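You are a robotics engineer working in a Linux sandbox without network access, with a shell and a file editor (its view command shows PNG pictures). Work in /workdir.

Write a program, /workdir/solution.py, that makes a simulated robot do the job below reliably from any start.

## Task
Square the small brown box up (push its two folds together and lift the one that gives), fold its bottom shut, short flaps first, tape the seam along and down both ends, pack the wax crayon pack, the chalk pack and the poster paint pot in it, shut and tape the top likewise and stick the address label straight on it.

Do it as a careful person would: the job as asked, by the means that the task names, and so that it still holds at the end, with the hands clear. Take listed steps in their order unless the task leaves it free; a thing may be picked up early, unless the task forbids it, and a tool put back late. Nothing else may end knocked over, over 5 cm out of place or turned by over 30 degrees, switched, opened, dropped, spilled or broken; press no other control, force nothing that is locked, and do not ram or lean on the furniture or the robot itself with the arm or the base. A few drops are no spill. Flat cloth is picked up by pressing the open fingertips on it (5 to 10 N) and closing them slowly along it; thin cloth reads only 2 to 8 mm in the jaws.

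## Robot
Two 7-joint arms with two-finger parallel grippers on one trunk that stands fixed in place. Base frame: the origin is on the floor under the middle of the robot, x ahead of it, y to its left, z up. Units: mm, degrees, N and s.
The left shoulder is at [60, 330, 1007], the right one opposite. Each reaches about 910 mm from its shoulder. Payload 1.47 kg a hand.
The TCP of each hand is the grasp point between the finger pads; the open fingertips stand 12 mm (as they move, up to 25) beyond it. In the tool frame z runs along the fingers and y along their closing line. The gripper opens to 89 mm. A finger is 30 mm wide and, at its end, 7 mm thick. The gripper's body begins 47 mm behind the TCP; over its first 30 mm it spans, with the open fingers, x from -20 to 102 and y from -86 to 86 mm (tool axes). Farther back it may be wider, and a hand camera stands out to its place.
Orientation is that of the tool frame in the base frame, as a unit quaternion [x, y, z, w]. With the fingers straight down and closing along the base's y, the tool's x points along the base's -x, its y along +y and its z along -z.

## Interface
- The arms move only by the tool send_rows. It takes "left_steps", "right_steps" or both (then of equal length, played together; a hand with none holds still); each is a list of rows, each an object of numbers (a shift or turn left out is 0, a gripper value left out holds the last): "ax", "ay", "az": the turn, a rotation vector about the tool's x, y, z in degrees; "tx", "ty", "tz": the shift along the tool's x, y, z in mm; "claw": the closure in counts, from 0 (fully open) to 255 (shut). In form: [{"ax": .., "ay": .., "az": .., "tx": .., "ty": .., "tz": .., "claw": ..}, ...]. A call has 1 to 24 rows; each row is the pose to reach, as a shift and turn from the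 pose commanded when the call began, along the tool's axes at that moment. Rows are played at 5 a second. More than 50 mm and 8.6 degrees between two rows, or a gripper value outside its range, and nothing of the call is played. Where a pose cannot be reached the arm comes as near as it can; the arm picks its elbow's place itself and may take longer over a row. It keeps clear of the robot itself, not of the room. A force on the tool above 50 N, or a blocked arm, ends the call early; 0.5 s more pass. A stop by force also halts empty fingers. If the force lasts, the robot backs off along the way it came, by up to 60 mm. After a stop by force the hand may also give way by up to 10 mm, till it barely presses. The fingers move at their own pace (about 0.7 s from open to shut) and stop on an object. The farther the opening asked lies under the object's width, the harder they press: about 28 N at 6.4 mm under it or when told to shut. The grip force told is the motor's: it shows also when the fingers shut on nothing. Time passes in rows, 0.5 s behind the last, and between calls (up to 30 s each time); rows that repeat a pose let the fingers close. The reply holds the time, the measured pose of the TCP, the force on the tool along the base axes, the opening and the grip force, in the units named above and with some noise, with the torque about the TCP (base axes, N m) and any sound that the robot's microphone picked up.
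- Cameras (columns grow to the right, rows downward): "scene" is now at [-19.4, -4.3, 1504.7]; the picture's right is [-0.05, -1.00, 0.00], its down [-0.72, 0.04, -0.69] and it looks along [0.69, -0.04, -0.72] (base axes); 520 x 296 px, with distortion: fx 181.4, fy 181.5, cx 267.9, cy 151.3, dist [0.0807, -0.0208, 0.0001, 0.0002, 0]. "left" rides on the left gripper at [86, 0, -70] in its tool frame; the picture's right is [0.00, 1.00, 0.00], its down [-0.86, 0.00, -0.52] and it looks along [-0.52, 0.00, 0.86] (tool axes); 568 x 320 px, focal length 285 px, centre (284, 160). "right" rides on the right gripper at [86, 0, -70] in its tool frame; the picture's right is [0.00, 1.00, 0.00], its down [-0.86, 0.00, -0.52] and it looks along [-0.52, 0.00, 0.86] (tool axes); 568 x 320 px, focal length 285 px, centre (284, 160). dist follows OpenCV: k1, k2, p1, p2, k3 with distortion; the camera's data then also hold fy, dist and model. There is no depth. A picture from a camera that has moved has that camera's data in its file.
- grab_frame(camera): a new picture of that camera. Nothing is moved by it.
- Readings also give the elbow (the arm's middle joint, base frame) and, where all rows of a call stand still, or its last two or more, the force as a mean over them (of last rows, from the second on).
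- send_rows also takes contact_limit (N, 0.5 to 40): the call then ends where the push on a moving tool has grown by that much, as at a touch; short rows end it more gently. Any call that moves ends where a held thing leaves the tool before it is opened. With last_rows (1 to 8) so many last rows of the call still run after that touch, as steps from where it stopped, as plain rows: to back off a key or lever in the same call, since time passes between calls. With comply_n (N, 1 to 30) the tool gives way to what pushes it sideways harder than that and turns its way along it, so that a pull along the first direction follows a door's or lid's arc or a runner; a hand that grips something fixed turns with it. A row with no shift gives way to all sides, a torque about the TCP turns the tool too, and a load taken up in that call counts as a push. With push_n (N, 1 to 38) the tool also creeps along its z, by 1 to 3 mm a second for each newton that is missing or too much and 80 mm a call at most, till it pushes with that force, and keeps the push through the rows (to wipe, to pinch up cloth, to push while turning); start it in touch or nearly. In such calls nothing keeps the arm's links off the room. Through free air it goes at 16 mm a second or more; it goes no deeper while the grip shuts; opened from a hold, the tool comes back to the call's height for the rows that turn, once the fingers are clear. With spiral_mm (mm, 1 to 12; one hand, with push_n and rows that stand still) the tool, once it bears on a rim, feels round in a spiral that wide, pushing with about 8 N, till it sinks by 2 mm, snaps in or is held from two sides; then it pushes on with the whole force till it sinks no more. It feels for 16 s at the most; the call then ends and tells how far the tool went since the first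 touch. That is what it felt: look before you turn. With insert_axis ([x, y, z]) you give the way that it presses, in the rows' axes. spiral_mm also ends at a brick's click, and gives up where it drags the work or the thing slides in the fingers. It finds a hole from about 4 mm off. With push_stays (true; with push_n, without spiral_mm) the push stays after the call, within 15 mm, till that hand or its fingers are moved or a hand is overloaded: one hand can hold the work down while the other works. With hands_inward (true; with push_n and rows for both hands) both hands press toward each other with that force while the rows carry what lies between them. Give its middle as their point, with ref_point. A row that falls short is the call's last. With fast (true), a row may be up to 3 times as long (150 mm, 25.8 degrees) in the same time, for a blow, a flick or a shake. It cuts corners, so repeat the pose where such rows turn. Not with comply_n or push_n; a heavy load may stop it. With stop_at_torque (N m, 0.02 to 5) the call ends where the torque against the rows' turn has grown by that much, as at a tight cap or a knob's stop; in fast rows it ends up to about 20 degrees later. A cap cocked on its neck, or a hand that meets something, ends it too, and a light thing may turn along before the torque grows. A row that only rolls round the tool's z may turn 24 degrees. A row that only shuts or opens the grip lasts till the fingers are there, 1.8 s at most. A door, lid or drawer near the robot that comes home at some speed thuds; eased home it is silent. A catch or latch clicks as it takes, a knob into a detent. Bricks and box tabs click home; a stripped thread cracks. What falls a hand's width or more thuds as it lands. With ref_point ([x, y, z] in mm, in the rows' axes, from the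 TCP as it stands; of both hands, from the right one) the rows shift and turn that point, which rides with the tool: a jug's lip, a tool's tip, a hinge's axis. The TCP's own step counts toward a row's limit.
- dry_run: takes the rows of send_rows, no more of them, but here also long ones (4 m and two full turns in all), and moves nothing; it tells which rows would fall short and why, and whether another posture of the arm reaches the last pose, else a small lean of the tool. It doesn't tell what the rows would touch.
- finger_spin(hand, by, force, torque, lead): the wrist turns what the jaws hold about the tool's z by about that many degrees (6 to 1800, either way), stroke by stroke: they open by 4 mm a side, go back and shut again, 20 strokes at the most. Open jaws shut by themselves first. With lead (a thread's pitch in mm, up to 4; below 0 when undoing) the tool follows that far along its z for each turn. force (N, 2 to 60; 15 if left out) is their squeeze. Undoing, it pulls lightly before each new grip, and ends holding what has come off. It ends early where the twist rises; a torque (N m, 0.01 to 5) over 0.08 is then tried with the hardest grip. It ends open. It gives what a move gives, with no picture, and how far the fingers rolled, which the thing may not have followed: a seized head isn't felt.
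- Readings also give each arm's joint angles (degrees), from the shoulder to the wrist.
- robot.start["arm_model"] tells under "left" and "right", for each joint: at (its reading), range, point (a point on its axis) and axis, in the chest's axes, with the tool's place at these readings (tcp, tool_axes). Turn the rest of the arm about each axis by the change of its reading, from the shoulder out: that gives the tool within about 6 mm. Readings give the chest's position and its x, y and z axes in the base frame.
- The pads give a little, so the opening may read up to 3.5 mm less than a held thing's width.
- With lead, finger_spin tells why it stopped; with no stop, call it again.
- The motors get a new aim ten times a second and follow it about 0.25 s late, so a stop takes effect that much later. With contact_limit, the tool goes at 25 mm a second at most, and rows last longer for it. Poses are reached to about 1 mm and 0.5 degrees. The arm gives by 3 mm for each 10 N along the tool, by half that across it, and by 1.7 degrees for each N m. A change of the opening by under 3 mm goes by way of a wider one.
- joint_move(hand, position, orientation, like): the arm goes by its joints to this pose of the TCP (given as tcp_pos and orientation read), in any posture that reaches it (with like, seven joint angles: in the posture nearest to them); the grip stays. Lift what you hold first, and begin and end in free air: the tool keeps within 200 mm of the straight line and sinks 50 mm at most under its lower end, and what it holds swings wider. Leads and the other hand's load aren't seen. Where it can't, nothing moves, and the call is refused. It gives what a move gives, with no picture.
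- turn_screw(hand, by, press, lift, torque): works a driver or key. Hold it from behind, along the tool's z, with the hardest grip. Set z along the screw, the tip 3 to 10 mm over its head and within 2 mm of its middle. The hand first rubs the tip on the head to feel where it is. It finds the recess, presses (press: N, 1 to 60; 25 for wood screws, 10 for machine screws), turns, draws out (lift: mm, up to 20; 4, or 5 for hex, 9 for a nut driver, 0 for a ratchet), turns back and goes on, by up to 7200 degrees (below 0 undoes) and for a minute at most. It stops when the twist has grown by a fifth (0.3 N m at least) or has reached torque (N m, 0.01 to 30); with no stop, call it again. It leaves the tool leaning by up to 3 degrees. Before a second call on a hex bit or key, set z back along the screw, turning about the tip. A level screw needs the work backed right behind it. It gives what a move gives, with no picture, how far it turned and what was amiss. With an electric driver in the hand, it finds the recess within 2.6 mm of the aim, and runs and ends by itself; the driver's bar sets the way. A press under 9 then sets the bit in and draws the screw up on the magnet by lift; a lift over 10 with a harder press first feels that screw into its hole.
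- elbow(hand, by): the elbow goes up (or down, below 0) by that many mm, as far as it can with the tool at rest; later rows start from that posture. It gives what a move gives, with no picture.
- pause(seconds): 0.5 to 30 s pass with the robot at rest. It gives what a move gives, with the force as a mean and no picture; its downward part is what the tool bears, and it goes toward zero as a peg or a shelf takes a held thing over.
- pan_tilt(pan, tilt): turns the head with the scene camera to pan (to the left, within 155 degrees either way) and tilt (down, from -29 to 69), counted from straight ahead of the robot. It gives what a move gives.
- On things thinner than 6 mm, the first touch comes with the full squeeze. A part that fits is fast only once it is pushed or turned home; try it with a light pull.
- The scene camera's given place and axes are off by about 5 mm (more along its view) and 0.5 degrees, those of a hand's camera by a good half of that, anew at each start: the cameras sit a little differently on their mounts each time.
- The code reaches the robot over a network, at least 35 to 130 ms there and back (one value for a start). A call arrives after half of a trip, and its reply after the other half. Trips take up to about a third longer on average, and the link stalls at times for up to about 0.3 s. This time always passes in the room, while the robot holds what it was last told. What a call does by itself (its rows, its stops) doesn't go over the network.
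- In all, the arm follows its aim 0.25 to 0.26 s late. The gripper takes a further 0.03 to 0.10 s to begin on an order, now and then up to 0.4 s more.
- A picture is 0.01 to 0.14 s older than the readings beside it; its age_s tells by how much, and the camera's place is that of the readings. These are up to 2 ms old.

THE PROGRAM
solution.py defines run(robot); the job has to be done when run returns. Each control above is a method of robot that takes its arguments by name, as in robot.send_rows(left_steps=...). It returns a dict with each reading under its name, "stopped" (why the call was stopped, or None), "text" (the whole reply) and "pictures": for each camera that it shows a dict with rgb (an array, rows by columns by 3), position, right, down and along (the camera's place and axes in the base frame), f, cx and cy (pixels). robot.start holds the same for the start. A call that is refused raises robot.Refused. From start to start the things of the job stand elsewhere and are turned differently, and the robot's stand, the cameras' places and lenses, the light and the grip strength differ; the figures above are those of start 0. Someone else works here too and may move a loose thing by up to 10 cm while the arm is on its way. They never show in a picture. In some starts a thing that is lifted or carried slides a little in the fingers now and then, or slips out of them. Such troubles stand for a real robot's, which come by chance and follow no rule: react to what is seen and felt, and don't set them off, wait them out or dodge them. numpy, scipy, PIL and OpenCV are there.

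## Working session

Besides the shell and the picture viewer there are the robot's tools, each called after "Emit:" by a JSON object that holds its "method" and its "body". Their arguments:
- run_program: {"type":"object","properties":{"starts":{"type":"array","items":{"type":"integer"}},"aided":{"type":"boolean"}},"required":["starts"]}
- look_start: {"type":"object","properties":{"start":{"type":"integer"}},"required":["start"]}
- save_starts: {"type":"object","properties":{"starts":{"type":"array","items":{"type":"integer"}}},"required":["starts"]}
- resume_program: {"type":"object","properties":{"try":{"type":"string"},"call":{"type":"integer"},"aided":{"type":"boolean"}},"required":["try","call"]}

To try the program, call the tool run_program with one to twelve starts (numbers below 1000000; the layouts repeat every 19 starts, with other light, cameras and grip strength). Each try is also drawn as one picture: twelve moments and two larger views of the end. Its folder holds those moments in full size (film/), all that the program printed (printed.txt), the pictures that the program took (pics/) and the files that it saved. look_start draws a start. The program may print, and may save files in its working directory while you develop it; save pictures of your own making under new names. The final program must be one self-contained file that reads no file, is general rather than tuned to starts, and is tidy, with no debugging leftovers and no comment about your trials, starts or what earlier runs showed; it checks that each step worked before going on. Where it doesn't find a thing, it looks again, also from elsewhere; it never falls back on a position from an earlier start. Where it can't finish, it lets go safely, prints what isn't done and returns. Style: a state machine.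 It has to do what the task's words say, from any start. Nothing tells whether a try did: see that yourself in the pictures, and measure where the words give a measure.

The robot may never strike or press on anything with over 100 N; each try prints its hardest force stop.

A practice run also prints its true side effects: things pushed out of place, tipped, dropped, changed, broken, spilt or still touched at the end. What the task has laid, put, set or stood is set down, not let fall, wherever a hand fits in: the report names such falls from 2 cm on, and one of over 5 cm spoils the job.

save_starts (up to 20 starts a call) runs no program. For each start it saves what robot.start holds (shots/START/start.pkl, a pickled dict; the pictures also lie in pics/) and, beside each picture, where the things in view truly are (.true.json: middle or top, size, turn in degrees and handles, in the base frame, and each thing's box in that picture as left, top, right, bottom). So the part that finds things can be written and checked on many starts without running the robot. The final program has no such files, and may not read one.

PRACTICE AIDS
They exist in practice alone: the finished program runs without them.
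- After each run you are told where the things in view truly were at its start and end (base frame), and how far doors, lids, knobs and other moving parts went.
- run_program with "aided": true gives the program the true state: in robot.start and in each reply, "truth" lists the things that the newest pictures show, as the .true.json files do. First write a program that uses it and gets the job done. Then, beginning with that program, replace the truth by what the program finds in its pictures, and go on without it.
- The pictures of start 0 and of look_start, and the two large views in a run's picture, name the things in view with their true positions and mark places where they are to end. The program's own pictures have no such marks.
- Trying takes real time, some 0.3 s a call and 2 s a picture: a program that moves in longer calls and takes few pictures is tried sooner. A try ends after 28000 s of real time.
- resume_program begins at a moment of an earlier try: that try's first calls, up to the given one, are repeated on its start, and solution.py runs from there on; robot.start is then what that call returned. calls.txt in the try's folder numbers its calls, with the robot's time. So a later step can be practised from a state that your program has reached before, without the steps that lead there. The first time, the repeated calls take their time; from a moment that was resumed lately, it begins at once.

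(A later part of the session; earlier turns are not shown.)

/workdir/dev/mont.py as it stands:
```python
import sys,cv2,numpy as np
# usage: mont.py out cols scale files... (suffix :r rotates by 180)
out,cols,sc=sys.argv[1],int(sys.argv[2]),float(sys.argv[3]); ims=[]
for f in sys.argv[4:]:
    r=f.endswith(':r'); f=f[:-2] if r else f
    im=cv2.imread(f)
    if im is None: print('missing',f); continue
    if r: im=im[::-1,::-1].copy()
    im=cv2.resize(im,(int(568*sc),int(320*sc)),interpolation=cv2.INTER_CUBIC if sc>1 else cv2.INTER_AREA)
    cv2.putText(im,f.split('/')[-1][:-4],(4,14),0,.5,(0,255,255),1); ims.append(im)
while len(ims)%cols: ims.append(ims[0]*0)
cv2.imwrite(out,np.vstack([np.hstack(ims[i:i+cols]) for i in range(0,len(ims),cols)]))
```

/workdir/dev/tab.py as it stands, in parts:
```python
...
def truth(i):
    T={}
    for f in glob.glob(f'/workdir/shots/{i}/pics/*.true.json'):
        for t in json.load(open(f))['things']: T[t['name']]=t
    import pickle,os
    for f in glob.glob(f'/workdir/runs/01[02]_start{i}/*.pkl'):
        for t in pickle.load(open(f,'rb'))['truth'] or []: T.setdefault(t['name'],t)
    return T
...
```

```bash
cd /workdir && for f in e17 e18 e19 e20 e21 e22 e23 hand vis tab ikscan kin; do echo "#### $f"; cat dev/$f.py; done
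```

```text
#### e17
def snd(b): return [l for l in b.last['text'].split('\n') if 'sound' in l or 'hear' in l or 'microphone' in l]
def run(robot):
    b=Bot(robot); C,L,N=boxframe(b); a=np.degrees(np.arctan2(N[1],N[0])); C[2]=911
    G=lambda s,z,th:gp(C+s*L+z*Z,a,th)
    def show(tag):
        p,R=b.meas('right'); c=p-GU*R[:,0]+33*R[:,1]; f=b.force('right')
        print(tag,'s%.0f n%.0f z%.0f'%((c-C)@L,(c-C)@N,(c-C)[2]),'F %.1f %.1f %.1f'%(f@L,f@N,f[2]),'w',b.last['right_gripper_width'],'| lF',b.force('left'),bs(b.last),snd(b))
    p,R=b.cmd['right']
    smooth(b,'right',p+[0,0,190],R,25,6)
    smooth(b,'right',*G(-170,50,-15),25,6); show('above'); print(J(b,'right'))
    smooth(b,'right',*G(-145,-50,-15),20,6); show('side'); b.snap('right','g0')
    b.go(right=G(-110,-50,-15),step=5,contact_limit=2.5); show('touch')
    p,R=b.cmd['right']; s0=(p-GU*R[:,0]+33*R[:,1]-C)@L+4
    b.go(right=G(s0,-50,-15),step=5); show('press')
    for z in(-35,-20,-5):
        b.go(right=G(s0,z,-15),step=5); show('up')
    b.snap('left','l0'); b.snap('right','g1')
    for t in(30,60,90):
        t=np.radians(t); b.go(right=G(s0+10-10*np.cos(t),10*np.sin(t)+2,-10),step=4); show('corner')
    for s in(-90,-60,-30,0):
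        b.go(right=G(s,11,-5),step=6); show('top')
    b.snap('left','l1'); b.snap('right','g2'); b.snap('scene'); print([n for n in things(b.last) if 'box' not in n]); gs(b)
#### e18
def run(robot):
    b=Bot(robot); C,L,N=boxframe(b); a=np.degrees(np.arctan2(N[1],N[0])); C[2]=911
    G=lambda s,z,th:gp(C+s*L+z*Z,a,th)
    def show(tag):
        p,R=b.meas('right'); c=p-GU*R[:,0]+33*R[:,1]; f=b.force('right')
        print(tag,'s%.0f n%.0f z%.0f'%((c-C)@L,(c-C)@N,(c-C)[2]),'F %.1f %.1f %.1f'%(f@L,f@N,f[2]),'w',b.last['right_gripper_width'],'| lF',b.force('left'),bs(b.last),snd(b))
    p,R=b.cmd['right']
    smooth(b,'right',p+[0,0,120],R,25,6)
    smooth(b,'right',*G(-150,30,5),25,6); show('above')
    smooth(b,'right',*G(-140,-50,-15),20,6); show('side')
    b.go(right=G(-110,-50,-15),step=5,contact_limit=2); show('touch')
    p,R=b.cmd['right']; s0=(p-GU*R[:,0]+33*R[:,1]-C)@L+4
    push(b,'left',22,-Z,push_stays=True,rows=10); show('hold'); print(b.last['text'][-300:])
    b.go(right=G(s0,-50,-15),step=5); show('press')
    for z in(-25,-5):
        b.go(right=G(s0,z,-15),step=5); show('up')
    for t in(30,60,90):
        t=np.radians(t); b.go(right=G(s0+10-10*np.cos(t),14*np.sin(t)+2,-10),step=4); show('corner')
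    for s,z in((-105,14),(-90,10),(-60,8),(-30,8),(0,8)):
        b.go(right=G(s,z,-5),step=6); show('top')
    b.go(right=G(0,30,-5),step=6); show('lift')
    b.go(right=G(0,50,-5),step=6); show('lift')
    p,R=b.cmd['left']; b.go(left=(p+60*Z+50*L,R),step=15); show('loff')
    b.go(left=cam_pose(C+150*L+120*N+190*Z,C-40*L,rot(Z,-30)@-N)); b.snap('left','l1')
    b.snap('scene'); print([n for n in things(b.last) if 'box' not in n]); gs(b)
#### e19
def run(robot):
    b=Bot(robot); C,L,N=boxframe(b); a=np.degrees(np.arctan2(N[1],N[0])); C[2]=911
    G=lambda s,z,th:gp(C+s*L+z*Z,a,th)
    def show(tag):
        p,R=b.meas('right'); c=p-GU*R[:,0]+33*R[:,1]; f=b.force('right')
        print(tag,'s%.0f n%.0f z%.0f'%((c-C)@L,(c-C)@N,(c-C)[2]),'F %.1f %.1f %.1f'%(f@L,f@N,f[2]),'w',b.last['right_gripper_width'],'| lF',b.force('left'),bs(b.last)[:22],snd(b))
    p,R=b.cmd['left']; b.go(left=(p+40*Z+30*L,R),step=15)
    RS=tool(L,20,45,0)
    b.go(left=tip(C+55*N+10*L+70*Z+40*N,RS,26),claw={'left':255})
    b.go(left=touchpose(RS,C+55*N+10*L+4*Z,-Z),step=20); push(b,'left',18,-Z,push_stays=True,rows=10); show('hold'); print(J(b,'left'))
    for s,z,th in((40,8,10),(80,8,30),(110,8,45)):
        b.go(right=G(s,z,th),step=8); show('top')
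    print(J(b,'right'))
    for t in(30,60,90):
        r=np.radians(t); b.go(right=G(113+8*np.sin(r),8*np.cos(r),45+t/90*25),step=4); show('corner')
    for z in(-25,-50,-76):
        b.go(right=G(121,z,70),step=6); show('down')
    print(J(b,'right'))
    for th in(55,45,40,35,30):
        b.go(right=G(122,-76,th),step=8,turn=3); show('tilt%d'%th)
    b.go(right=G(150,-76,30),step=6); show('away')
    b.go(right=G(170,40,30),step=15); show('away')
    b.go(right=G(0,80,10),step=25); show('away')
    p,R=b.cmd['left']; b.go(left=(p+60*Z+50*N,R),step=15)
    b.go(left=cam_pose(C+290*L+120*N+100*Z,C+100*L-30*Z,rot(Z,-30)@-N),claw={'left':0}); b.snap('left','l1')
#### e20
def run(robot):
    b=Bot(robot); C,L,N=boxframe(b); a=np.degrees(np.arctan2(N[1],N[0])); C[2]=911
    G=lambda s,z,th:gp(C+s*L+z*Z,a,th)
    def show(tag):
        p,R=b.meas('right'); c=p-GU*R[:,0]+33*R[:,1]; f=b.force('right')
        print(tag,'t%.1f'%b.last['clock'],'s%.1f n%.1f z%.1f'%((c-C)@L,(c-C)@N,(c-C)[2]),'F %.1f %.1f %.1f'%(f@L,f@N,f[2]),'w',b.last['right_gripper_width'],bs(b.last)[:18],snd(b))
        return (c-C)@L
    b.go(right=G(40,10,10),step=8); show('top')
    for s,z,th in((70,11,30),(108,10.5,50)):
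        b.go(right=G(s,z,th),step=8); show('top')
    for t in(0,30,60,90):
        r=np.radians(t); b.go(right=G(113.5+11*np.sin(r),11*np.cos(r)-1,55+t/90*15),step=4); show('corner')
    b.go(right=G(124.5,-8,70),step=4); s=show('in')
    for z,n in((-30,2),(-52,3.5),(-76,5)):
        push(b,'right',n,-L,rows=4); s=show('push')
        b.go(right=G(s,z,70),step=5); s=show('down')
    b.go(right=G(s+2,-76,70),step=5); s=show('ease')
    for th in(55,50,45,40,35,30):
        b.go(right=G(s+max(0,(42-th)*.4),-76,th),step=8,turn=3); show('tilt%d'%th)
        if 'snap' in b.last['text']: break
    b.go(right=G(150,-76,th),step=6); show('away')
    b.go(right=G(170,40,30),step=15); show('away')
    b.go(right=G(0,80,10),step=25); show('away')
    p,R=b.cmd['left']; b.go(left=(p+60*Z+50*N,R),step=15)
    b.go(left=cam_pose(C+290*L+120*N+100*Z,C+100*L-30*Z,rot(Z,-30)@-N),claw={'left':0}); b.snap('left','l1')
#### e21
def run(robot):
    b=Bot(robot); C,L,N=boxframe(b); a=np.degrees(np.arctan2(N[1],N[0])); C[2]=911
    G=lambda s,z,th:gp(C+s*L+z*Z,a,th)
    def show(tag):
        p,R=b.meas('right'); c=p-GU*R[:,0]+33*R[:,1]; f=b.force('right')
        print(tag,'t%.1f'%b.last['clock'],'s%.1f n%.1f z%.1f'%((c-C)@L,(c-C)@N,(c-C)[2]),'F %.1f %.1f %.1f'%(f@L,f@N,f[2]),'w',b.last['right_gripper_width'],bs(b.last)[:18],snd(b))
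        return (c-C)@L
    s=show('start'); z=-53
    for th in(55,48,44,40,36,32,28):
        t=np.radians(th); bl=-11.3*np.sin(t)+26.1*np.cos(t)
        b.go(right=G(s+max(0,bl-12)-.5,z,th),step=8,turn=3); show('tilt%d'%th)
        if 'snap' in b.last['text']: break
    if 'snap' not in b.last['text']:
        for dz in(10,20,30):
            b.go(right=G(s+bl-12,z-dz,40),step=5); show('down')
        for d in range(15,150,15):
            b.go(right=G(s+bl-12+d,z-30,40),step=8); show('away')
            if 'snap' in b.last['text']: break
    b.go(right=G(170,40,30),step=15); show('away')
    b.go(right=G(0,80,10),step=25); show('away')
    p,R=b.cmd['left']; b.go(left=(p+90*Z+50*N+100*L,R),step=15)
    b.go(left=cam_pose(C+320*L+60*N+140*Z,C+100*L-30*Z,rot(Z,-15)@-N),claw={'left':0}); b.snap('left','l1')
#### e22
def run(robot):
    b=Bot(robot); up(b,'left',40)
    b.go(left=(np.array([450,50,1050.]),b.cmd['left'][1]))
    putgun(b,[854,-575.3,759],10)
    C,L,N=boxframe(b); C[2]=0; rep(b)
    def flip(t,back=0):
        M=rot(L,t); c=C+Z*(732+90+45*max(0,np.sin(np.radians(t)))**.5)
        return c+M@((100+back)*L-76.75*N-71*Z), M@frame(-L,x=-Z)
    RH=frame(-Z,x=-N)
    b.go(right=(C+Z*1020-10*L,RH),claw={'right':0}); b.go(right=(C+Z*927-10*L,RH)); push(b,'right',25,-Z,push_stays=True,rows=8); rep(b,'hold')
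    p,R=flip(0,90)
    jmove(b,'left',p+100*Z,R,[100,105,-60,76,77,-33,-156]); print(J(b,'left'))
    b.go(left=(p,R),claw={'left':claw_of(26)}); b.snap('left','l0')
    b.go(left=flip(0,42),step=20); rep(b,'near','l')
    b.go(left=flip(0,20),step=5); rep(b,'in','l')
    b.go(left=flip(0,0),step=5); rep(b,'in','l')
    b.grip(left=255); rep(b,'pinch','l')
    up(b,'right',30); b.go(right=(np.array([560,-520,1050.]),RH))
    for ts in((2,6,15,30),(45,60,75,90),(105,120,135,150),(165,172)):
        dual(b,[dict(left=flip(t)) for t in ts],step=15); b.snap('scene'); rep(b,ts[-1],'l'); print(J(b,'left'),b.last['left_torque'])
    p,R=flip(180); b.go(left=(p+12*Z,R),step=8); b.go(left=(p-10*Z,R),step=5,contact_limit=3); rep(b,'down','l')
    b.grip(left=claw_of(18)); rep(b,'open','l'); p=b.cmd['left'][0]
    b.go(left=(p+70*L,R),step=10); rep(b,'off','l'); b.go(left=(p+120*L+100*Z,R))
    b.go(right=cam_pose(C+1180*Z,C+700*Z,-Y),claw={'right':0}); b.snap('right','r0'); rep(b)
    for n,t in things(b.last).items():
        if n in('small brown box','small brown box inside'): print(t)
#### e23
def upframe(b):
    b.snap('scene'); t=things(b.last)['small brown box']; L=az(t['yaw']+180); N=rot(Z,-90)@L
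    return np.array(t['centre'])*[1,1,0]-76.75*N,L,N
def item(b,n):
    t=things(b.last).get(n); return t and (t['centre'],t['yaw'],t['tilt'])
def run(robot):
    b=Bot(robot); jmove(b,'left',[400,300,1080],OUT,[0,0,0,90,0,90,0])
    C,L,N=upframe(b); RH=frame(-Z,x=-L); P=C+15*L
    b.go(right=(P+960*Z,RH),claw={'right':claw_of(20)}); b.go(right=(P+812*Z,RH),step=25,contact_limit=4); rep(b,'in','r')
    for w,z in((55,808),(68,802),(80,796),(89,790)):
        b.go(right=(P+z*Z,RH),claw={'right':claw_of(w)}); rep(b,w,'r')
    b.grip(right=claw_of(20)); b.go(right=(P+980*Z,RH)); rep(b,'out','r')
    for name,c,yaw,w,h,z0 in(('wax crayon pack',[598,2],3,55,22,740),('chalk pack',[593,90],-4,48,36,762)):
        R=rot(Z,yaw)@OUT; g=np.array([*c,730+h+13.])+R[:,0]*15
        b.go(right=(g*[1,1,0]+980*Z-[30,40,0],R),claw={'right':claw_of(w+22)}); b.go(right=(g+70*Z,R)); b.snap('right','i%d'%w); b.go(right=(g,R),step=25); b.grip(right=255); rep(b,'grip','r')
        b.go(right=(g+60*Z,R),step=20); b.go(right=(g*[1,1,0]+980*Z-[30,40,0],R),step=30); b.snap('right','h%d'%w); print(item(b,name))
        C,L,N=upframe(b); R=frame(-Z,x=rot(Z,30)@-L); P=C+20*L
        b.go(right=(P+980*Z,R),step=30); b.snap('right','o%d'%w)
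        b.go(right=(P+(z0+h+3)*Z,R),step=25,contact_limit=3); rep(b,'set','r'); print(item(b,name))
        b.grip(right=claw_of(w+5)); rep(b,'open','r'); b.snap('right','s%d'%w)
        up(b,'right',25); b.grip(right=claw_of(20)); b.go(right=(P+980*Z,R)); rep(b,'out','r'); print(item(b,name))
    b.go(right=cam_pose(C+1130*Z,C+700*Z,-Y),claw={'right':0}); b.snap('right','r0'); rep(b)
    b.go(right=(np.array([450,-450,1080.]),OUT))
    b.grip(left=0)
    b.go(left=cam_pose([660,40,960],[780,40,805],-Y)); b.snap('left','lab0')
    b.go(left=cam_pose([680,170,900],[750,40,800],az(-150))); b.snap('left','lab1')
    print([t for n,t in things(b.last).items() if 'label' in n])
#### hand
import numpy as np
from scipy.spatial import cKDTree
def boxpts(lo,hi,s=8):
    ax=[np.linspace(a,b,max(2,int(np.ceil((b-a)/s))+1)) for a,b in zip(lo,hi)]
    P=np.stack(np.meshgrid(*ax,indexing='ij'),-1).reshape(-1,3)
    return P[(np.isclose(P,lo)|np.isclose(P,hi)).any(1)]
def cyl(r,z0,z1,c=(0,0),s=10):
    t=np.linspace(0,2*np.pi,int(6.3*r/s)+4); z=np.linspace(z0,z1,int((z1-z0)/s)+2)
    return np.array([[c[0]+r*np.cos(a),c[1]+r*np.sin(a),b] for a in t for b in z])
def seg(a,b,hx,n=6):
    return np.array([[x,*(np.array(a)+(np.array(b)-a)*k)] for k in np.linspace(0,1,n) for x in(-hx,0,hx)])
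def hand(w):
    dz=np.interp(w,[0,53,89],[0,2,13]); ky=np.interp(w,[0,53,89],[52,75,88]); kz=np.interp(w,[0,53,89],[-35,-50,-68])
    f=np.vstack([boxpts([-15,w/2,-18-dz],[15,w/2+6.5,26-dz],6),boxpts([-10,w/2+6.5,-20-dz],[10,w/2+13,16-dz],6),seg([w/2+18,-20-dz],[ky,kz],14),seg([ky,kz],[50,min(-47,kz-20)],9,4)])
    parts=dict(fingers=np.vstack([f,f*[1,-1,1]]),body=np.vstack([boxpts([-22,-52,-100],[32,52,-47]),boxpts([-36,-48,-155],[36,48,-100],10)]),
      black=boxpts([-55,-20,-120],[-30,20,-82]),cam=np.vstack([boxpts([75,-22,-98],[112,22,-66]),np.array([[38+47*k,y,-122+32*k] for k in np.linspace(0,1,7) for y in(-10,10)])]),wrist=cyl(42,-290,-155))
    return parts
def world(pose,w):
    p,R=pose; return {k:v@R.T+p for k,v in hand(w).items()}
def gap(A,B):
    best=(1e9,)
    for kb,vb in B.items():
        t=cKDTree(vb)
        for ka,va in A.items():
            d=t.query(va)[0].min()
            if d<best[0]: best=(round(d),ka,kb)
    return best
#### vis
import numpy as np, cv2, pickle
np.set_printoptions(precision=1,suppress=True,linewidth=160)
def L(n): return pickle.load(open(n+'.pkl','rb'))
def proj(p,P):
    d=np.asarray(P,float)-p['position']; z=d@p['along']
    x,y=(d@p['right'])/z,(d@p['down'])/z
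    if 'dist' in p:
        r=x*x+y*y; k=1+p['dist'][0]*r+p['dist'][1]*r*r; x,y=x*k,y*k
    return np.stack([p['cx']+p['f']*x,p['cy']+p['f']*y],-1)
def ray(p,u,v):
    return p['along']+p['right']*(u-p['cx'])/p['f']+p['down']*(v-p['cy'])/p['f']
def onz(p,u,v,z):
    d=ray(p,u,v); return p['position']+d*(z-p['position'][2])/d[2]
def ortho(p,z,x0,x1,y0,y1,s):
    xs=np.arange(x1,x0,-1/s); ys=np.arange(y1,y0,-1/s)
    P=np.stack([*np.meshgrid(xs,ys,indexing='ij'),np.full((len(xs),len(ys)),z)],-1)
    uv=(proj(p,P)-.5).astype(np.float32)
    im=cv2.remap(p['rgb'][:,:,::-1],uv[...,0],uv[...,1],cv2.INTER_CUBIC)
    im=np.clip(im*1.5,0,255).astype(np.uint8)
    st=20 if s<5 else 10
    for x in range(int(np.ceil(x0/st))*st+st,int(x1),st):
        r=int((x1-x)*s); im[r,::4]=(0,255,0); cv2.putText(im,str(x),(0,r-2),0,.4,(0,255,255))
    for y in range(int(np.ceil(y0/st))*st+st,int(y1),st):
        c=int((y1-y)*s); im[::4,c]=(0,255,0); cv2.putText(im,str(y),(c,10),0,.35,(0,255,255))
    return im
#### tab
import json,glob,numpy as np,cv2
np.set_printoptions(precision=0,suppress=True,linewidth=200)
def truth(i):
    T={}
    for f in glob.glob(f'/workdir/shots/{i}/pics/*.true.json'):
        for t in json.load(open(f))['things']: T[t['name']]=t
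    import pickle,os
    for f in glob.glob(f'/workdir/runs/01[02]_start{i}/*.pkl'):
        for t in pickle.load(open(f,'rb'))['truth'] or []: T.setdefault(t['name'],t)
    return T
if __name__=='__main__':
  ims=[]
  for i in range(19):
    T=truth(i); b=T['small brown box']; c=np.array(b['centre'][:2]); y=np.radians(b['yaw']); e=-np.array([np.cos(y),np.sin(y)])
    A=c+110*e; C=c-260*e
    im=np.full((330,540,3),255,np.uint8)
    P=lambda p:(int((330-p[1])*.5),int((1050-p[0])*.5))
    a=np.array([e[1],-e[0]])
    cv2.polylines(im,[np.array([P(q) for q in (A+125*a,A-125*a,C-125*a,C+125*a)])],True,(0,80,160))
    for n,t in T.items():
        if 'box' in n or 'size' not in t: continue
        yy=np.radians(t['yaw']); u=np.array([np.cos(yy),np.sin(yy)]); v=np.array([-u[1],u[0]]); s=t['size']; cc=np.array(t['centre'][:2])
        cv2.polylines(im,[np.array([P(cc+k*u*s[0]/2+l*v*s[1]/2) for k,l in((1,1),(1,-1),(-1,-1),(-1,1))])],True,(0,0,0))
    for r in(725,830): cv2.circle(im,P((60,330)),r//2,(255,0,0)); cv2.circle(im,P((60,-330)),r//2,(0,160,0))
    for x in range(400,1001,100): cv2.putText(im,str(x),(0,P((x,0))[1]),0,.35,(0,0,0))
    for x in range(-700,301,100): cv2.putText(im,str(x),(P((0,x))[0]-10,325),0,.3,(0,0,0))
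    cv2.putText(im,str(i),(500,20),0,.6,(0,0,255)); ims.append(im)
    print(i,'A',A,'C',C,'yaw',b['yaw'],'reachL',np.hypot(*(A-[60,330])).round(),'reachR',np.hypot(*(C-[60,-330])).round(),[ (n[:5],t['centre'][:2],t['yaw']) for n,t in T.items() if 'feeder' in n or 'tape' in n])
  ims.append(ims[0]*0)
  cv2.imwrite('m.png',np.vstack([np.hstack(ims[i:i+4]) for i in range(0,20,4)]))
#### ikscan
import sys; sys.path.insert(0,'/workdir/dev')
from explore_lib import *
from kin import load
K=load()
def track(k,poses,q):
    out=[]
    for p,R in poses:
        q,e=k.ik(p,R,q); out.append((q,e))
    return out
def scan(h,poses,n=40,top=5):
    rng=np.random.default_rng(0); res=[]; k=K[h]
    for i in range(n):
        q0=rng.uniform([-170,-100,-170,20,-170,-80,-170],[170,100,170,160,170,170,170])
        q,e=k.ik(*poses[0],q0,150)
        if e>1: continue
        o=track(k,poses,q)
        if max(e for _,e in o)<2:
            Q=np.array([q for q,_ in o]); m=np.minimum(Q-k.rng[:,0],k.rng[:,1]-Q).min()
            res.append((round(m),Q[0].round().astype(int),Q[-1].round().astype(int),k.fk(Q[0],True)[2][3].round(),'min|j6| %d'%np.abs(Q[:,5]).min()))
    for r in sorted(res,key=lambda r:-r[0])[:top]: print(*r)
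    if not res: print('none')
#### kin
import numpy as np, pickle
from scipy.spatial.transform import Rotation as Rot
def rodr(a,t):
    K=np.array([[0,-a[2],a[1]],[a[2],0,-a[0]],[-a[1],a[0],0]]); return np.eye(3)+np.sin(t)*K+(1-np.cos(t))*K@K
class Kin:
    def __init__(s,m,chest=(0,0,1007.)):
        s.at=np.array(m['at']); s.rng=np.array(m['range']); s.pt=np.array(m['point'])+chest; s.ax=np.array(m['axis']); s.ax/=np.linalg.norm(s.ax,axis=1)[:,None]
        s.tcp=np.array(m['tcp'])+chest; s.R=np.array(m['tool_axes']).T
    def fk(s,q,full=False):
        R=np.eye(3); t=np.zeros(3); P=[];A=[]
        for i in range(7):
            P.append(R@s.pt[i]+t); A.append(R@s.ax[i])
            Ri=rodr(s.ax[i],np.radians(q[i]-s.at[i])); t=t+R@(s.pt[i]-Ri@s.pt[i]); R=R@Ri
        p=R@s.tcp+t
        if full: return p,R@s.R,np.array(P),np.array(A)
        return p,R@s.R
    def ik(s,p,R,q,it=60):
        q=np.array(q,float)
        for k in range(it):
            p1,R1,P,A=s.fk(q,True)
            e=np.r_[p-p1,200*Rot.from_matrix(R@R1.T).as_rotvec()]
            if np.linalg.norm(e)<.3: break
            J=np.vstack([np.cross(A,p1-P).T,200*A.T])
            free=np.ones(7,bool)
            for _ in range(2):
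                Jf=J*free; dq=np.degrees(Jf.T@np.linalg.solve(Jf@Jf.T+100*np.eye(6),e)); dq*=min(1,20/np.abs(dq).max())
                free&=~(((q+dq)<s.rng[:,0]+2)|((q+dq)>s.rng[:,1]-2))
            q=np.clip(q+dq,s.rng[:,0]+2,s.rng[:,1]-2)
        return q,np.linalg.norm(e)
def load(i=16):
    st=pickle.load(open(f'/workdir/shots/{i}/start.pkl','rb'))
    return {h:Kin(st['arm_model'][h]) for h in('left','right')}
if __name__=='__main__':
    np.set_printoptions(precision=1,suppress=True,linewidth=150)
    K=load()
    for h,k in K.items():
        p,R,P,A=k.fk(np.zeros(7),True); print(h,p,R,P,A,sep='\n')
    print(K['right'].fk([78.3, -34.5, -44.4, 119.7, -23.4, 86.7, -139.2]))
```

```bash
cd /workdir && python -c "
import sys; sys.path.insert(0,'dev')
from tab import *
import json
t=truth(16)
for k,v in (t.items() if isinstance(t,dict) else enumerate(t)): print(k, {a:b for a,b in v.items() if a not in ('box','name')})
" 2>&1 | tail -50; ls runs | tail -12
```

```text
small brown box {'centre': [673.0, -185.0, 734.0], 'size': [220.0, 101.0, 4.0], 'yaw': -90.0, 'tilt': 0, 'foot_top_z': [732.0, 735.0]}
wax crayon pack {'centre': [598.0, 2.0, 741.0], 'size': [55.0, 95.0, 22.0], 'yaw': -87.0, 'tilt': 0, 'foot_top_z': [730.0, 752.0]}
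small brown box inside {'top': [628.0, -185.0, 810.0], 'size': [208.0, 138.0], 'yaw': -90.0}
chalk pack {'centre': [593.0, 90.0, 748.0], 'size': [48.0, 86.0, 36.0], 'yaw': -94.0, 'tilt': 0, 'foot_top_z': [730.0, 766.0]}
poster paint pot {'centre': [687.0, 173.0, 758.0], 'size': [48.0, 48.0, 56.0], 'yaw': -54.0, 'tilt': 0, 'foot_top_z': [730.0, 786.0]}
address label {'centre': [803.0, 40.0, 805.0], 'size': [70.0, 164.0, 0.0], 'yaw': -90.0, 'tilt': 0, 'foot_top_z': [804.0, 806.0]}
small brown box front bottom flap {'centre': [584.0, -185.0, 734.0], 'handles': [[554.0, -150.0, 734.0]], 'moves': 'turns', 'axis': [0.0, 1.0, 0.0], 'pivot': [622.0, -185.0, 734.0], 'now': 0.0, 'shut_open': [90.0, 0.0]}
small brown box left bottom flap {'centre': [588.0, -150.0, 740.0], 'handles': [[558.0, -174.0, 741.0]], 'moves': 'turns', 'axis': [0.0, -1.0, 0.03], 'pivot': [626.0, -150.0, 740.0], 'now': 0.0, 'shut_open': [90.0, 0.0]}
small brown box back bottom flap {'centre': [584.0, -335.0, 743.0], 'handles': [[554.0, -371.0, 743.0]], 'moves': 'turns', 'axis': [0.0, -1.0, 0.0], 'pivot': [622.0, -335.0, 743.0], 'now': 0.0, 'shut_open': [90.0, 0.0]}
small brown box left wall {'centre': [673.0, -150.0, 740.0], 'moves': 'turns', 'axis': [-1.0, 0.0, 0.0], 'pivot': [673.0, -225.0, 741.0], 'now': 2.0, 'shut_open': [90.0, 0.0]}
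label feeder {'centre': [804.0, 40.0, 767.0], 'size': [120.0, 118.0, 75.0], 'yaw': -90.0, 'tilt': 0, 'foot_top_z': [730.0, 805.0]}
small brown box back wall {'centre': [673.0, -335.0, 743.0], 'moves': 'turns', 'axis': [-1.0, 0.0, 0.0], 'pivot': [673.0, -445.0, 741.0], 'now': 178.0, 'shut_open': [90.0, 0.0]}
020_start16
021_start16
022_start16
023_start16
024_start16
025_start16
026_start16
027_start16
028_start16
029_start16
030_start16
031_start16
```

```bash
cd /workdir && ls runs/010_start3 runs/031_start16 runs/031_start16/film; python dev/mont.py m.png 2 1.5 runs/010_start3/sc.png runs/010_start3/r1.png runs/010_start3/l1.png runs/031_start16/lab1.png; python dev/tab.py | cut -c1-200; cp m.png m2.png;  python dev/mont.py m.png 2 1.5 runs/010_start3/sc.png runs/010_start3/r1.png runs/010_start3/l1.png runs/031_start16/lab1.png
```

```text
runs/010_start3:
calls.txt
film
film.png
l1.pkl
l1.png
pics
printed.txt
r1.pkl
r1.png
r2.pkl
r2.png
sc.pkl
sc.png
solution.py

runs/031_start16:
calls.txt
film
film.png
h48.pkl
h48.png
h55.pkl
h55.png
i48.pkl
i48.png
i55.pkl
i55.png
lab0.pkl
lab0.png
lab1.pkl
lab1.png
o48.pkl
o48.png
o55.pkl
o55.png
pics
printed.txt
r0.pkl
r0.png
s48.pkl
s48.png
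s55.pkl
s55.png
solution.py

runs/031_start16/film:
00_352s.png
01_360s.png
02_360s.png
03_380s.png
04_389s.png
05_389s.png
06_410s.png
07_410s.png
08_410s.png
09_433s.png
10_433s.png
11_437s.png
0 A [701. -78.] C [ 675. -447.] yaw -94.0 reachL 760.0 reachR 626.0 [('red t', [708.0, -544.0], 6.0), ('label', [849.0, 35.0], -92.0)]
1 A [ 662. -183.] C [ 642. -553.] yaw -93.0 reachL 791.0 reachR 623.0 [('red t', [703.0, -668.0], 11.0), ('label', [807.0, -21.0], -72.0)]
2 A [686. -74.] C [ 719. -443.] yaw -85.0 reachL 746.0 reachR 668.0 [('red t', [768.0, -568.0], 7.0), ('label', [859.0, 16.0], -108.0)]
3 A [640. -79.] C [ 647. -449.] yaw -89.0 reachL 710.0 reachR 598.0 [('red t', [735.0, -565.0], 10.0), ('label', [844.0, 58.0], -90.0)]
4 A [ 587. -182.] C [ 778. -499.] yaw -59.0 reachL 735.0 reachR 738.0 [('red t', [706.0, -617.0], 0.0), ('label', [686.0, 70.0], -91.0)]
5 A [ 772. -102.] C [ 576. -415.] yaw -122.0 reachL 833.0 reachR 523.0 [('red t', [753.0, -559.0], 21.0), ('label', [798.0, 54.0], -80.0)]
6 A [ 646. -127.] C [ 659. -497.] yaw -88.0 reachL 743.0 reachR 622.0 [('label', [804.0, 43.0], -78.0), ('red t', [769.0, -567.0], 12.0)]
7 A [645. -84.] C [ 709. -448.] yaw -80.0 reachL 716.0 reachR 660.0 [('red t', [779.0, -549.0], 20.0), ('label', [876.0, 45.0], -94.0)]
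8 A [693. -89.] C [ 635. -455.] yaw -99.0 reachL 759.0 reachR 589.0 [('red t', [764.0, -553.0], 12.0), ('label', [839.0, 50.0], -92.0)]
9 A [ 668. -188.] C [ 585. -548.] yaw -103.0 reachL 798.0 reachR 568.0 [('red t', [785.0, -664.0], 21.0), ('label', [848.0, -73.0], -122.0)]
10 A [673. -75.] C [ 673. -445.] yaw -90.0 reachL 735.0 reachR 624.0 [('label', [804.0, 40.0], -90.0), ('red t', [707.0, -551.0], 10.0)]
11 A [ 630. -176.] C [ 630. -546.] yaw -90.0 reachL 762.0 reachR 610.0 [('red t', [710.0, -622.0], 6.0), ('label', [785.0, 43.0], -103.0)]
12 A [666. -31.] C [ 646. -401.] yaw -93.0 reachL 705.0 reachR 591.0 [('red t', [706.0, -477.0], 11.0), ('label', [775.0, 93.0], -84.0)]
13 A [656. -92.] C [ 669. -462.] yaw -88.0 reachL 730.0 reachR 623.0 [('red t', [731.0, -536.0], 9.0), ('label', [846.0, 46.0], -102.0)]
14 A [ 591. -152.] C [ 649. -518.] yaw -81.0 reachL 717.0 reachR 618.0 [('red t', [692.0, -607.0], 1.0), ('label', [712.0, -1.0], -94.0)]
15 A [653.  -3.] C [ 679. -372.] yaw -86.0 reachL 681.0 reachR 621.0 [('label', [797.0, 143.0], -79.0), ('red t', [739.0, -446.0], 14.0)]
16 A [673. -75.] C [ 673. -445.] yaw -90.0 reachL 735.0 reachR 624.0 [('label', [804.0, 40.0], -90.0)]
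17 A [ 615. -214.] C [ 622. -584.] yaw -89.0 reachL 777.0 reachR 616.0 [('red t', [694.0, -665.0], 10.0), ('label', [843.0, -54.0], -101.0)]
18 A [ 664. -113.] C [ 638. -482.] yaw -94.0 reachL 749.0 reachR 598.0 [('red t', [697.0, -578.0], 10.0), ('label', [820.0, 34.0], -110.0)]
```

View /workdir/m.png

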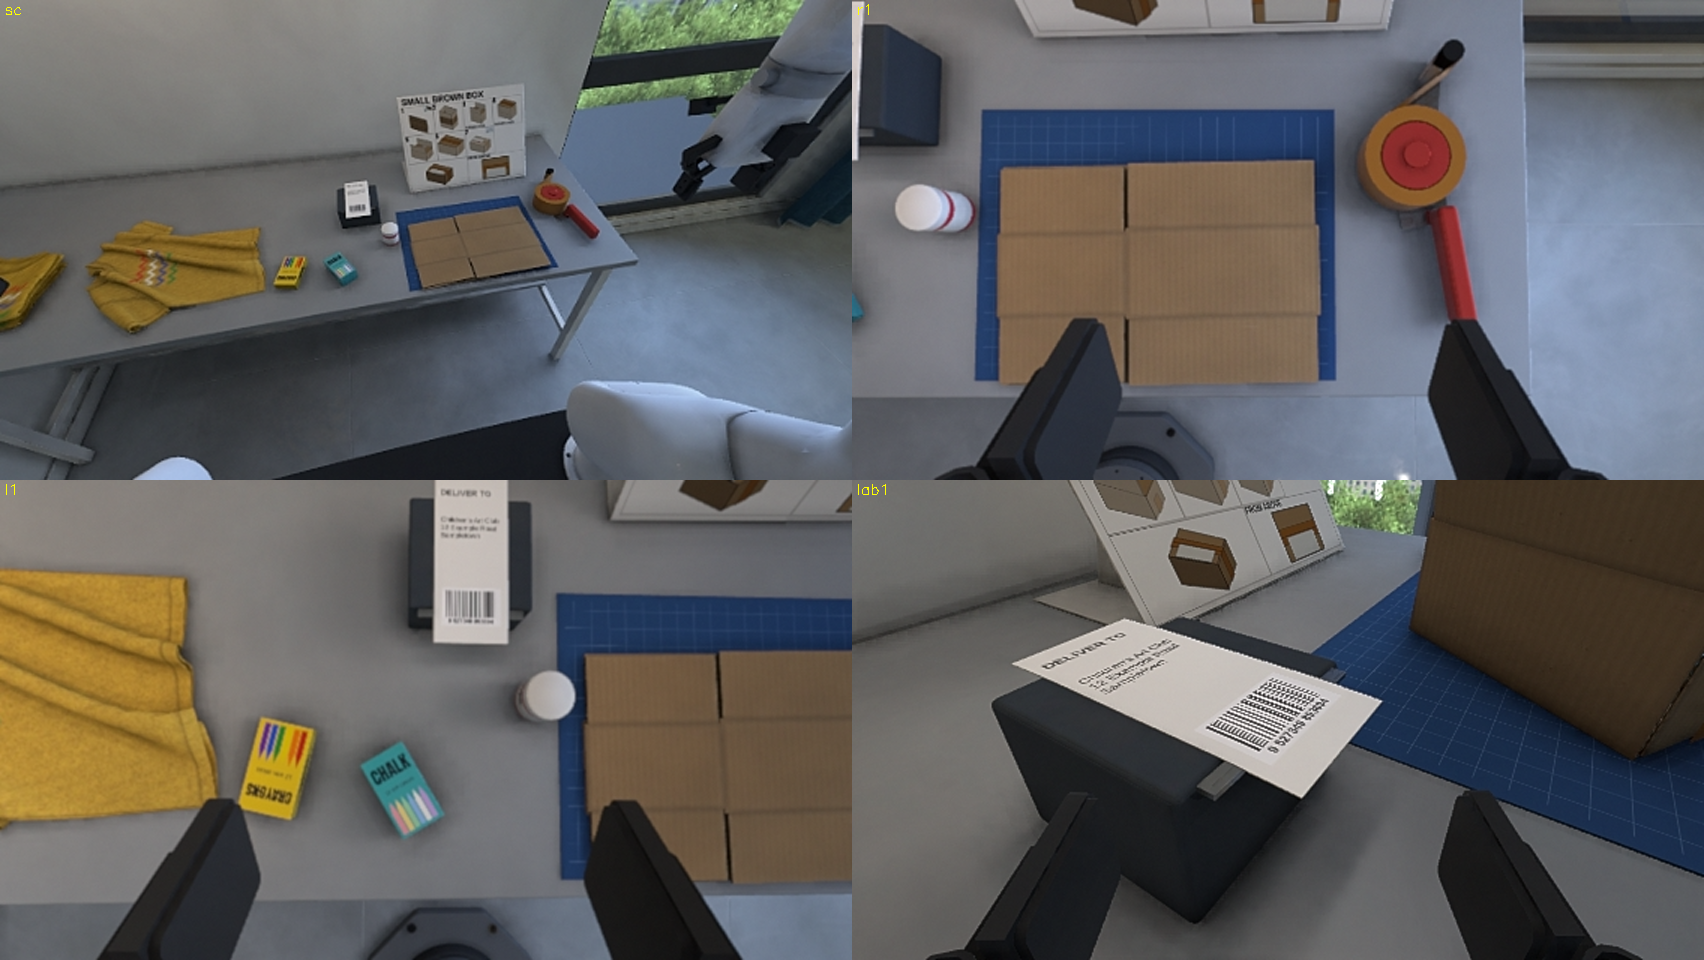

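View /workdir/m2.png

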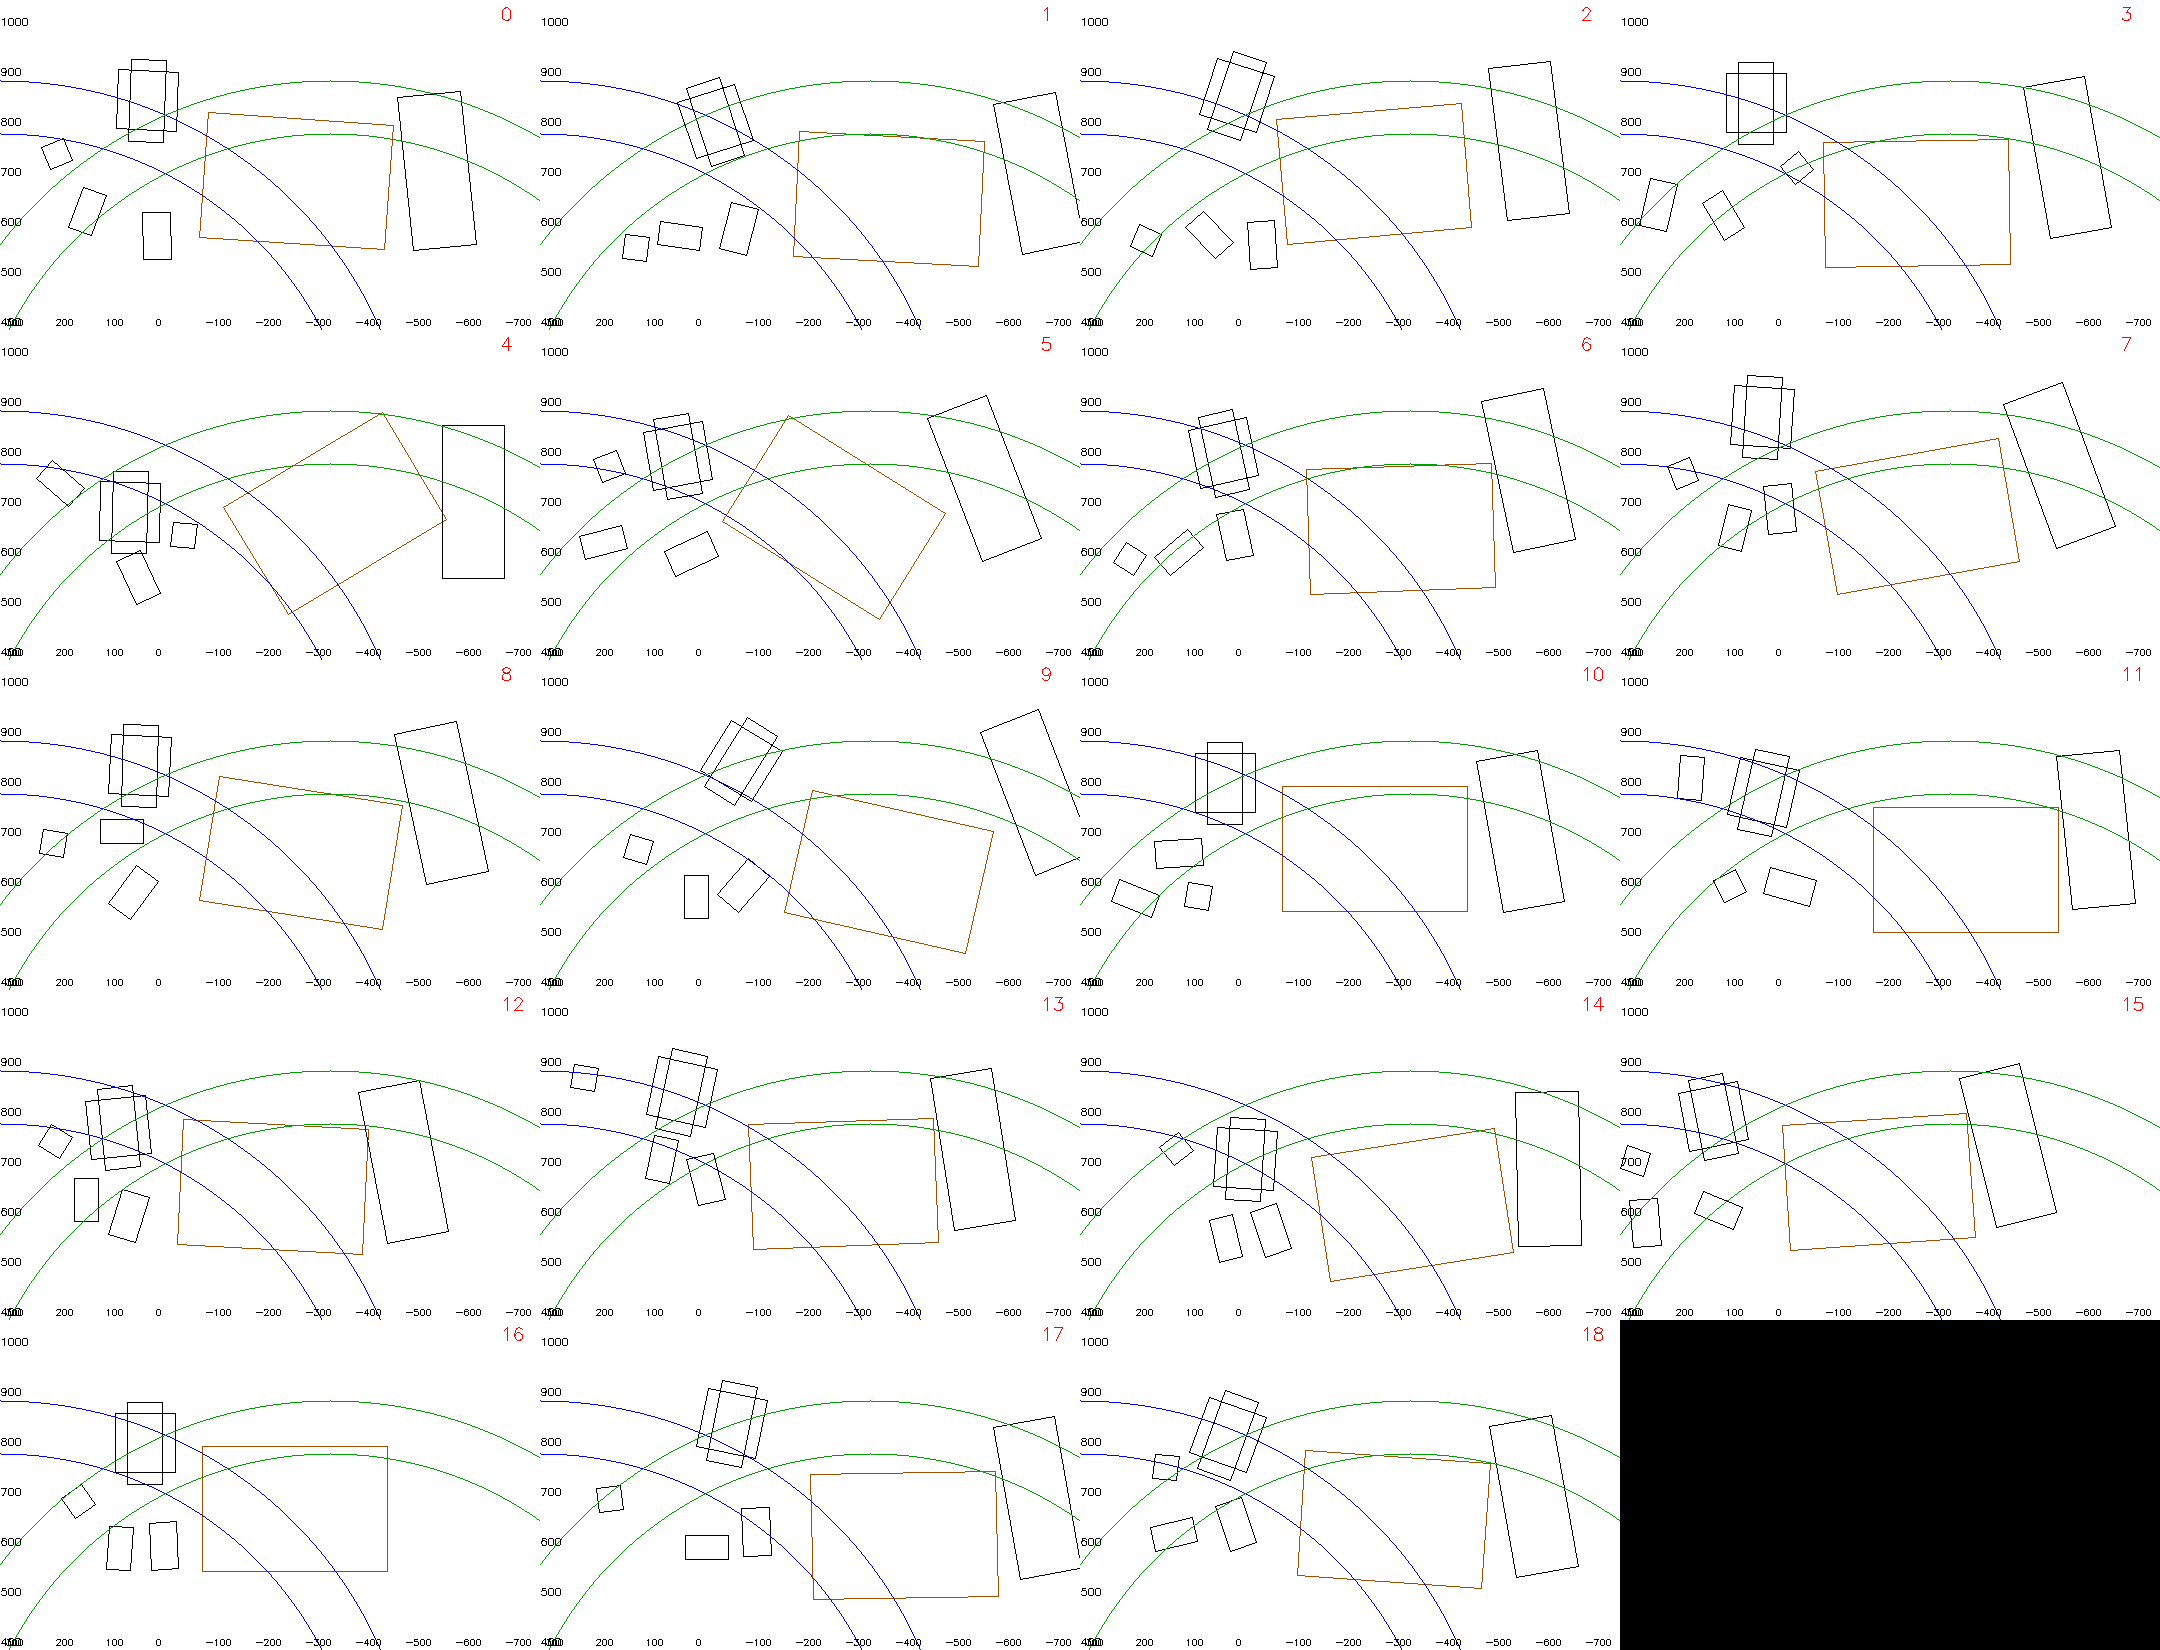

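```bash
cd /workdir && sed -n 160,185p runs/029_start16/calls.txt | cut -c1-140; cat runs/029_start16/printed.txt | tail -30 | cut -c1-220; python - <<'E'
import cv2
im=cv2.imread('runs/031_start16/lab1.png'); cv2.imwrite('m.png',cv2.resize(im[0:110,160:360],None,fx=5,fy=5,interpolation=cv2.INTER_CUBIC))
E
```

```text
160 283.2 s send_rows
161 284.3 s send_rows
162 285.4 s send_rows
163 287.7 s send_rows
164 290.4 s send_rows
165 292.9 s send_rows
166 293.9 s send_rows
167 298.2 s send_rows
168 302.8 s send_rows
169 305.4 s send_rows
170 306.9 s send_rows
171 307.9 s send_rows
172 309.7 s send_rows
173 309.8 s grab_frame
174 309.9 s grab_frame
175 314.0 s send_rows
176 315.2 s send_rows
177 317.5 s send_rows
178 322.6 s joint_move
179 324.0 s send_rows
180 324.1 s grab_frame
181 326.1 s send_rows
182 327.7 s send_rows
183 329.4 s send_rows
184 330.4 s send_rows
185 331.4 s send_rows
SHORT left ['left hand out of reach, approached as far as the arm can: row 1 (row 1: joint 4 at its end (1 is at the shoulder); short by 17.0 mm and 0.0 degrees)']
[-30  34   6  61  37 110  14]
gun down t307 |r 671 -574 760 F -1 0 -3 w22 | box[590, -301, 858] y-32 t90 bb=90 fb=90 lw=90 rb=90
   gun [([705.0, -551.0, 759.0], 10.0, 0, [[616.0, -584.0, 759.0]])] T [-0.16, -0.03, 0.01] []
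   gun [([706.0, -551.0, 759.0], 10.0, 0, [[616.0, -584.0, 759.0]])] T [-0.02, 0.02, -0.01] []
 t310 |l 653 -158 961 F 0 1 -0 w0 |r 672 -572 961 F 0 -0 0 w40 | box[590, -301, 858] y-32 t90 bb=90 fb=90 lb=90 lw=90 rb=90
hold t318 |l 652 -158 962 F 0 0 -0 w0 |r 643 -238 922 F -7 3 25 w89 | box[592, -298, 858] y-32 t90 bb=90 bt=2 fb=90 ft=-2 lb=90 lw=90 rb=90
[ -6  90  69 124 167  88 -73]
near t326 |l 470 -225 751 F -0 -0 0 w26 | box[593, -298, 858] y-32 t90 bb=90 fb=90 ft=-2 lb=90 rb=90 rw=90
in t328 |l 486 -237 751 F -4 4 2 w26 | box[595, -300, 858] y-32 t90 bb=90 fb=90 ft=-2 lb=90 lt=16 rb=90 rw=90
in t329 |l 502 -248 750 F -5 3 -0 w26 | box[595, -300, 858] y-32 t90 bb=90 fb=90 ft=-2 lb=90 lt=35 rb=90 rw=90
pinch t330 |l 506 -246 749 F -1 4 -0 w4 | box[595, -301, 858] y-32 t90 bb=90 fb=90 lb=90 lt=35 rb=90 rw=90
30 t336 |l 493 -268 831 F 1 -0 -1 w4 | box[612, -277, 925] y-32 t120 bb=90 fb=90 lb=90 lt=35 lw=90 rb=90
[  3 103  76 100 162  74 -49] [-0.06, 0.13, 0.01]
90 t339 |l 510 -243 942 F 0 -0 -1 w4 | box[656, -206, 942] y-32 t180 fb=90 lt=35 rb=90 rw=90
[ -5 106  90 109 166  71  -6] [-0.02, 0.13, 0.03]
150 t342 |l 564 -157 953 F 0 0 -1 w4 | box[681, -165, 858] y-32 t120 fb=90 lt=35 rb=90 rw=90
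[-21 104  89 116 170  63  55] [0.06, 0.04, 0.01]
172 t344 |l 583 -127 919 F 0 0 -1 w4 | box[680, -169, 811] y-32 t99 fb=90 lt=35 rb=90 rw=90
[-26 102  84 116 166  58  82] [0.1, 0.11, 0.02]
down t348 |l 588 -117 894 F -0 -1 1 w4 | box[677, -172, 785] y-32 t90 fb=90 lt=35 rb=90 rw=90
open t349 |l 588 -117 894 F 0 0 1 w18 | box[691, -191, 784] y-34 t90 fb=90 lt=17 rb=90 rw=90
off t351 |l 528 -80 895 F -0 0 0 w18 | box[691, -191, 784] y-34 t90 fb=90 lt=17 rb=90 rw=90
 t357 |l 486 -54 994 F -0 0 0 w18 |r 593 -238 1075 F 0 0 -0 w89 | box[691, -191, 784] y-34 t90 bb=90 fb=90 lb=90 lt=17 rw=90
{'name': 'small brown box', 'centre': [691.0, -191.0, 784.0], 'size': [220.0, 101.0, 4.0], 'yaw': -34.0, 'tilt': 90, 'foot_top_z': [734.0, 835.0]}
{'name': 'small brown box inside', 'top': [648.0, -254.0, 740.0], 'size': [208.0, 138.0], 'yaw': -34.0}
```

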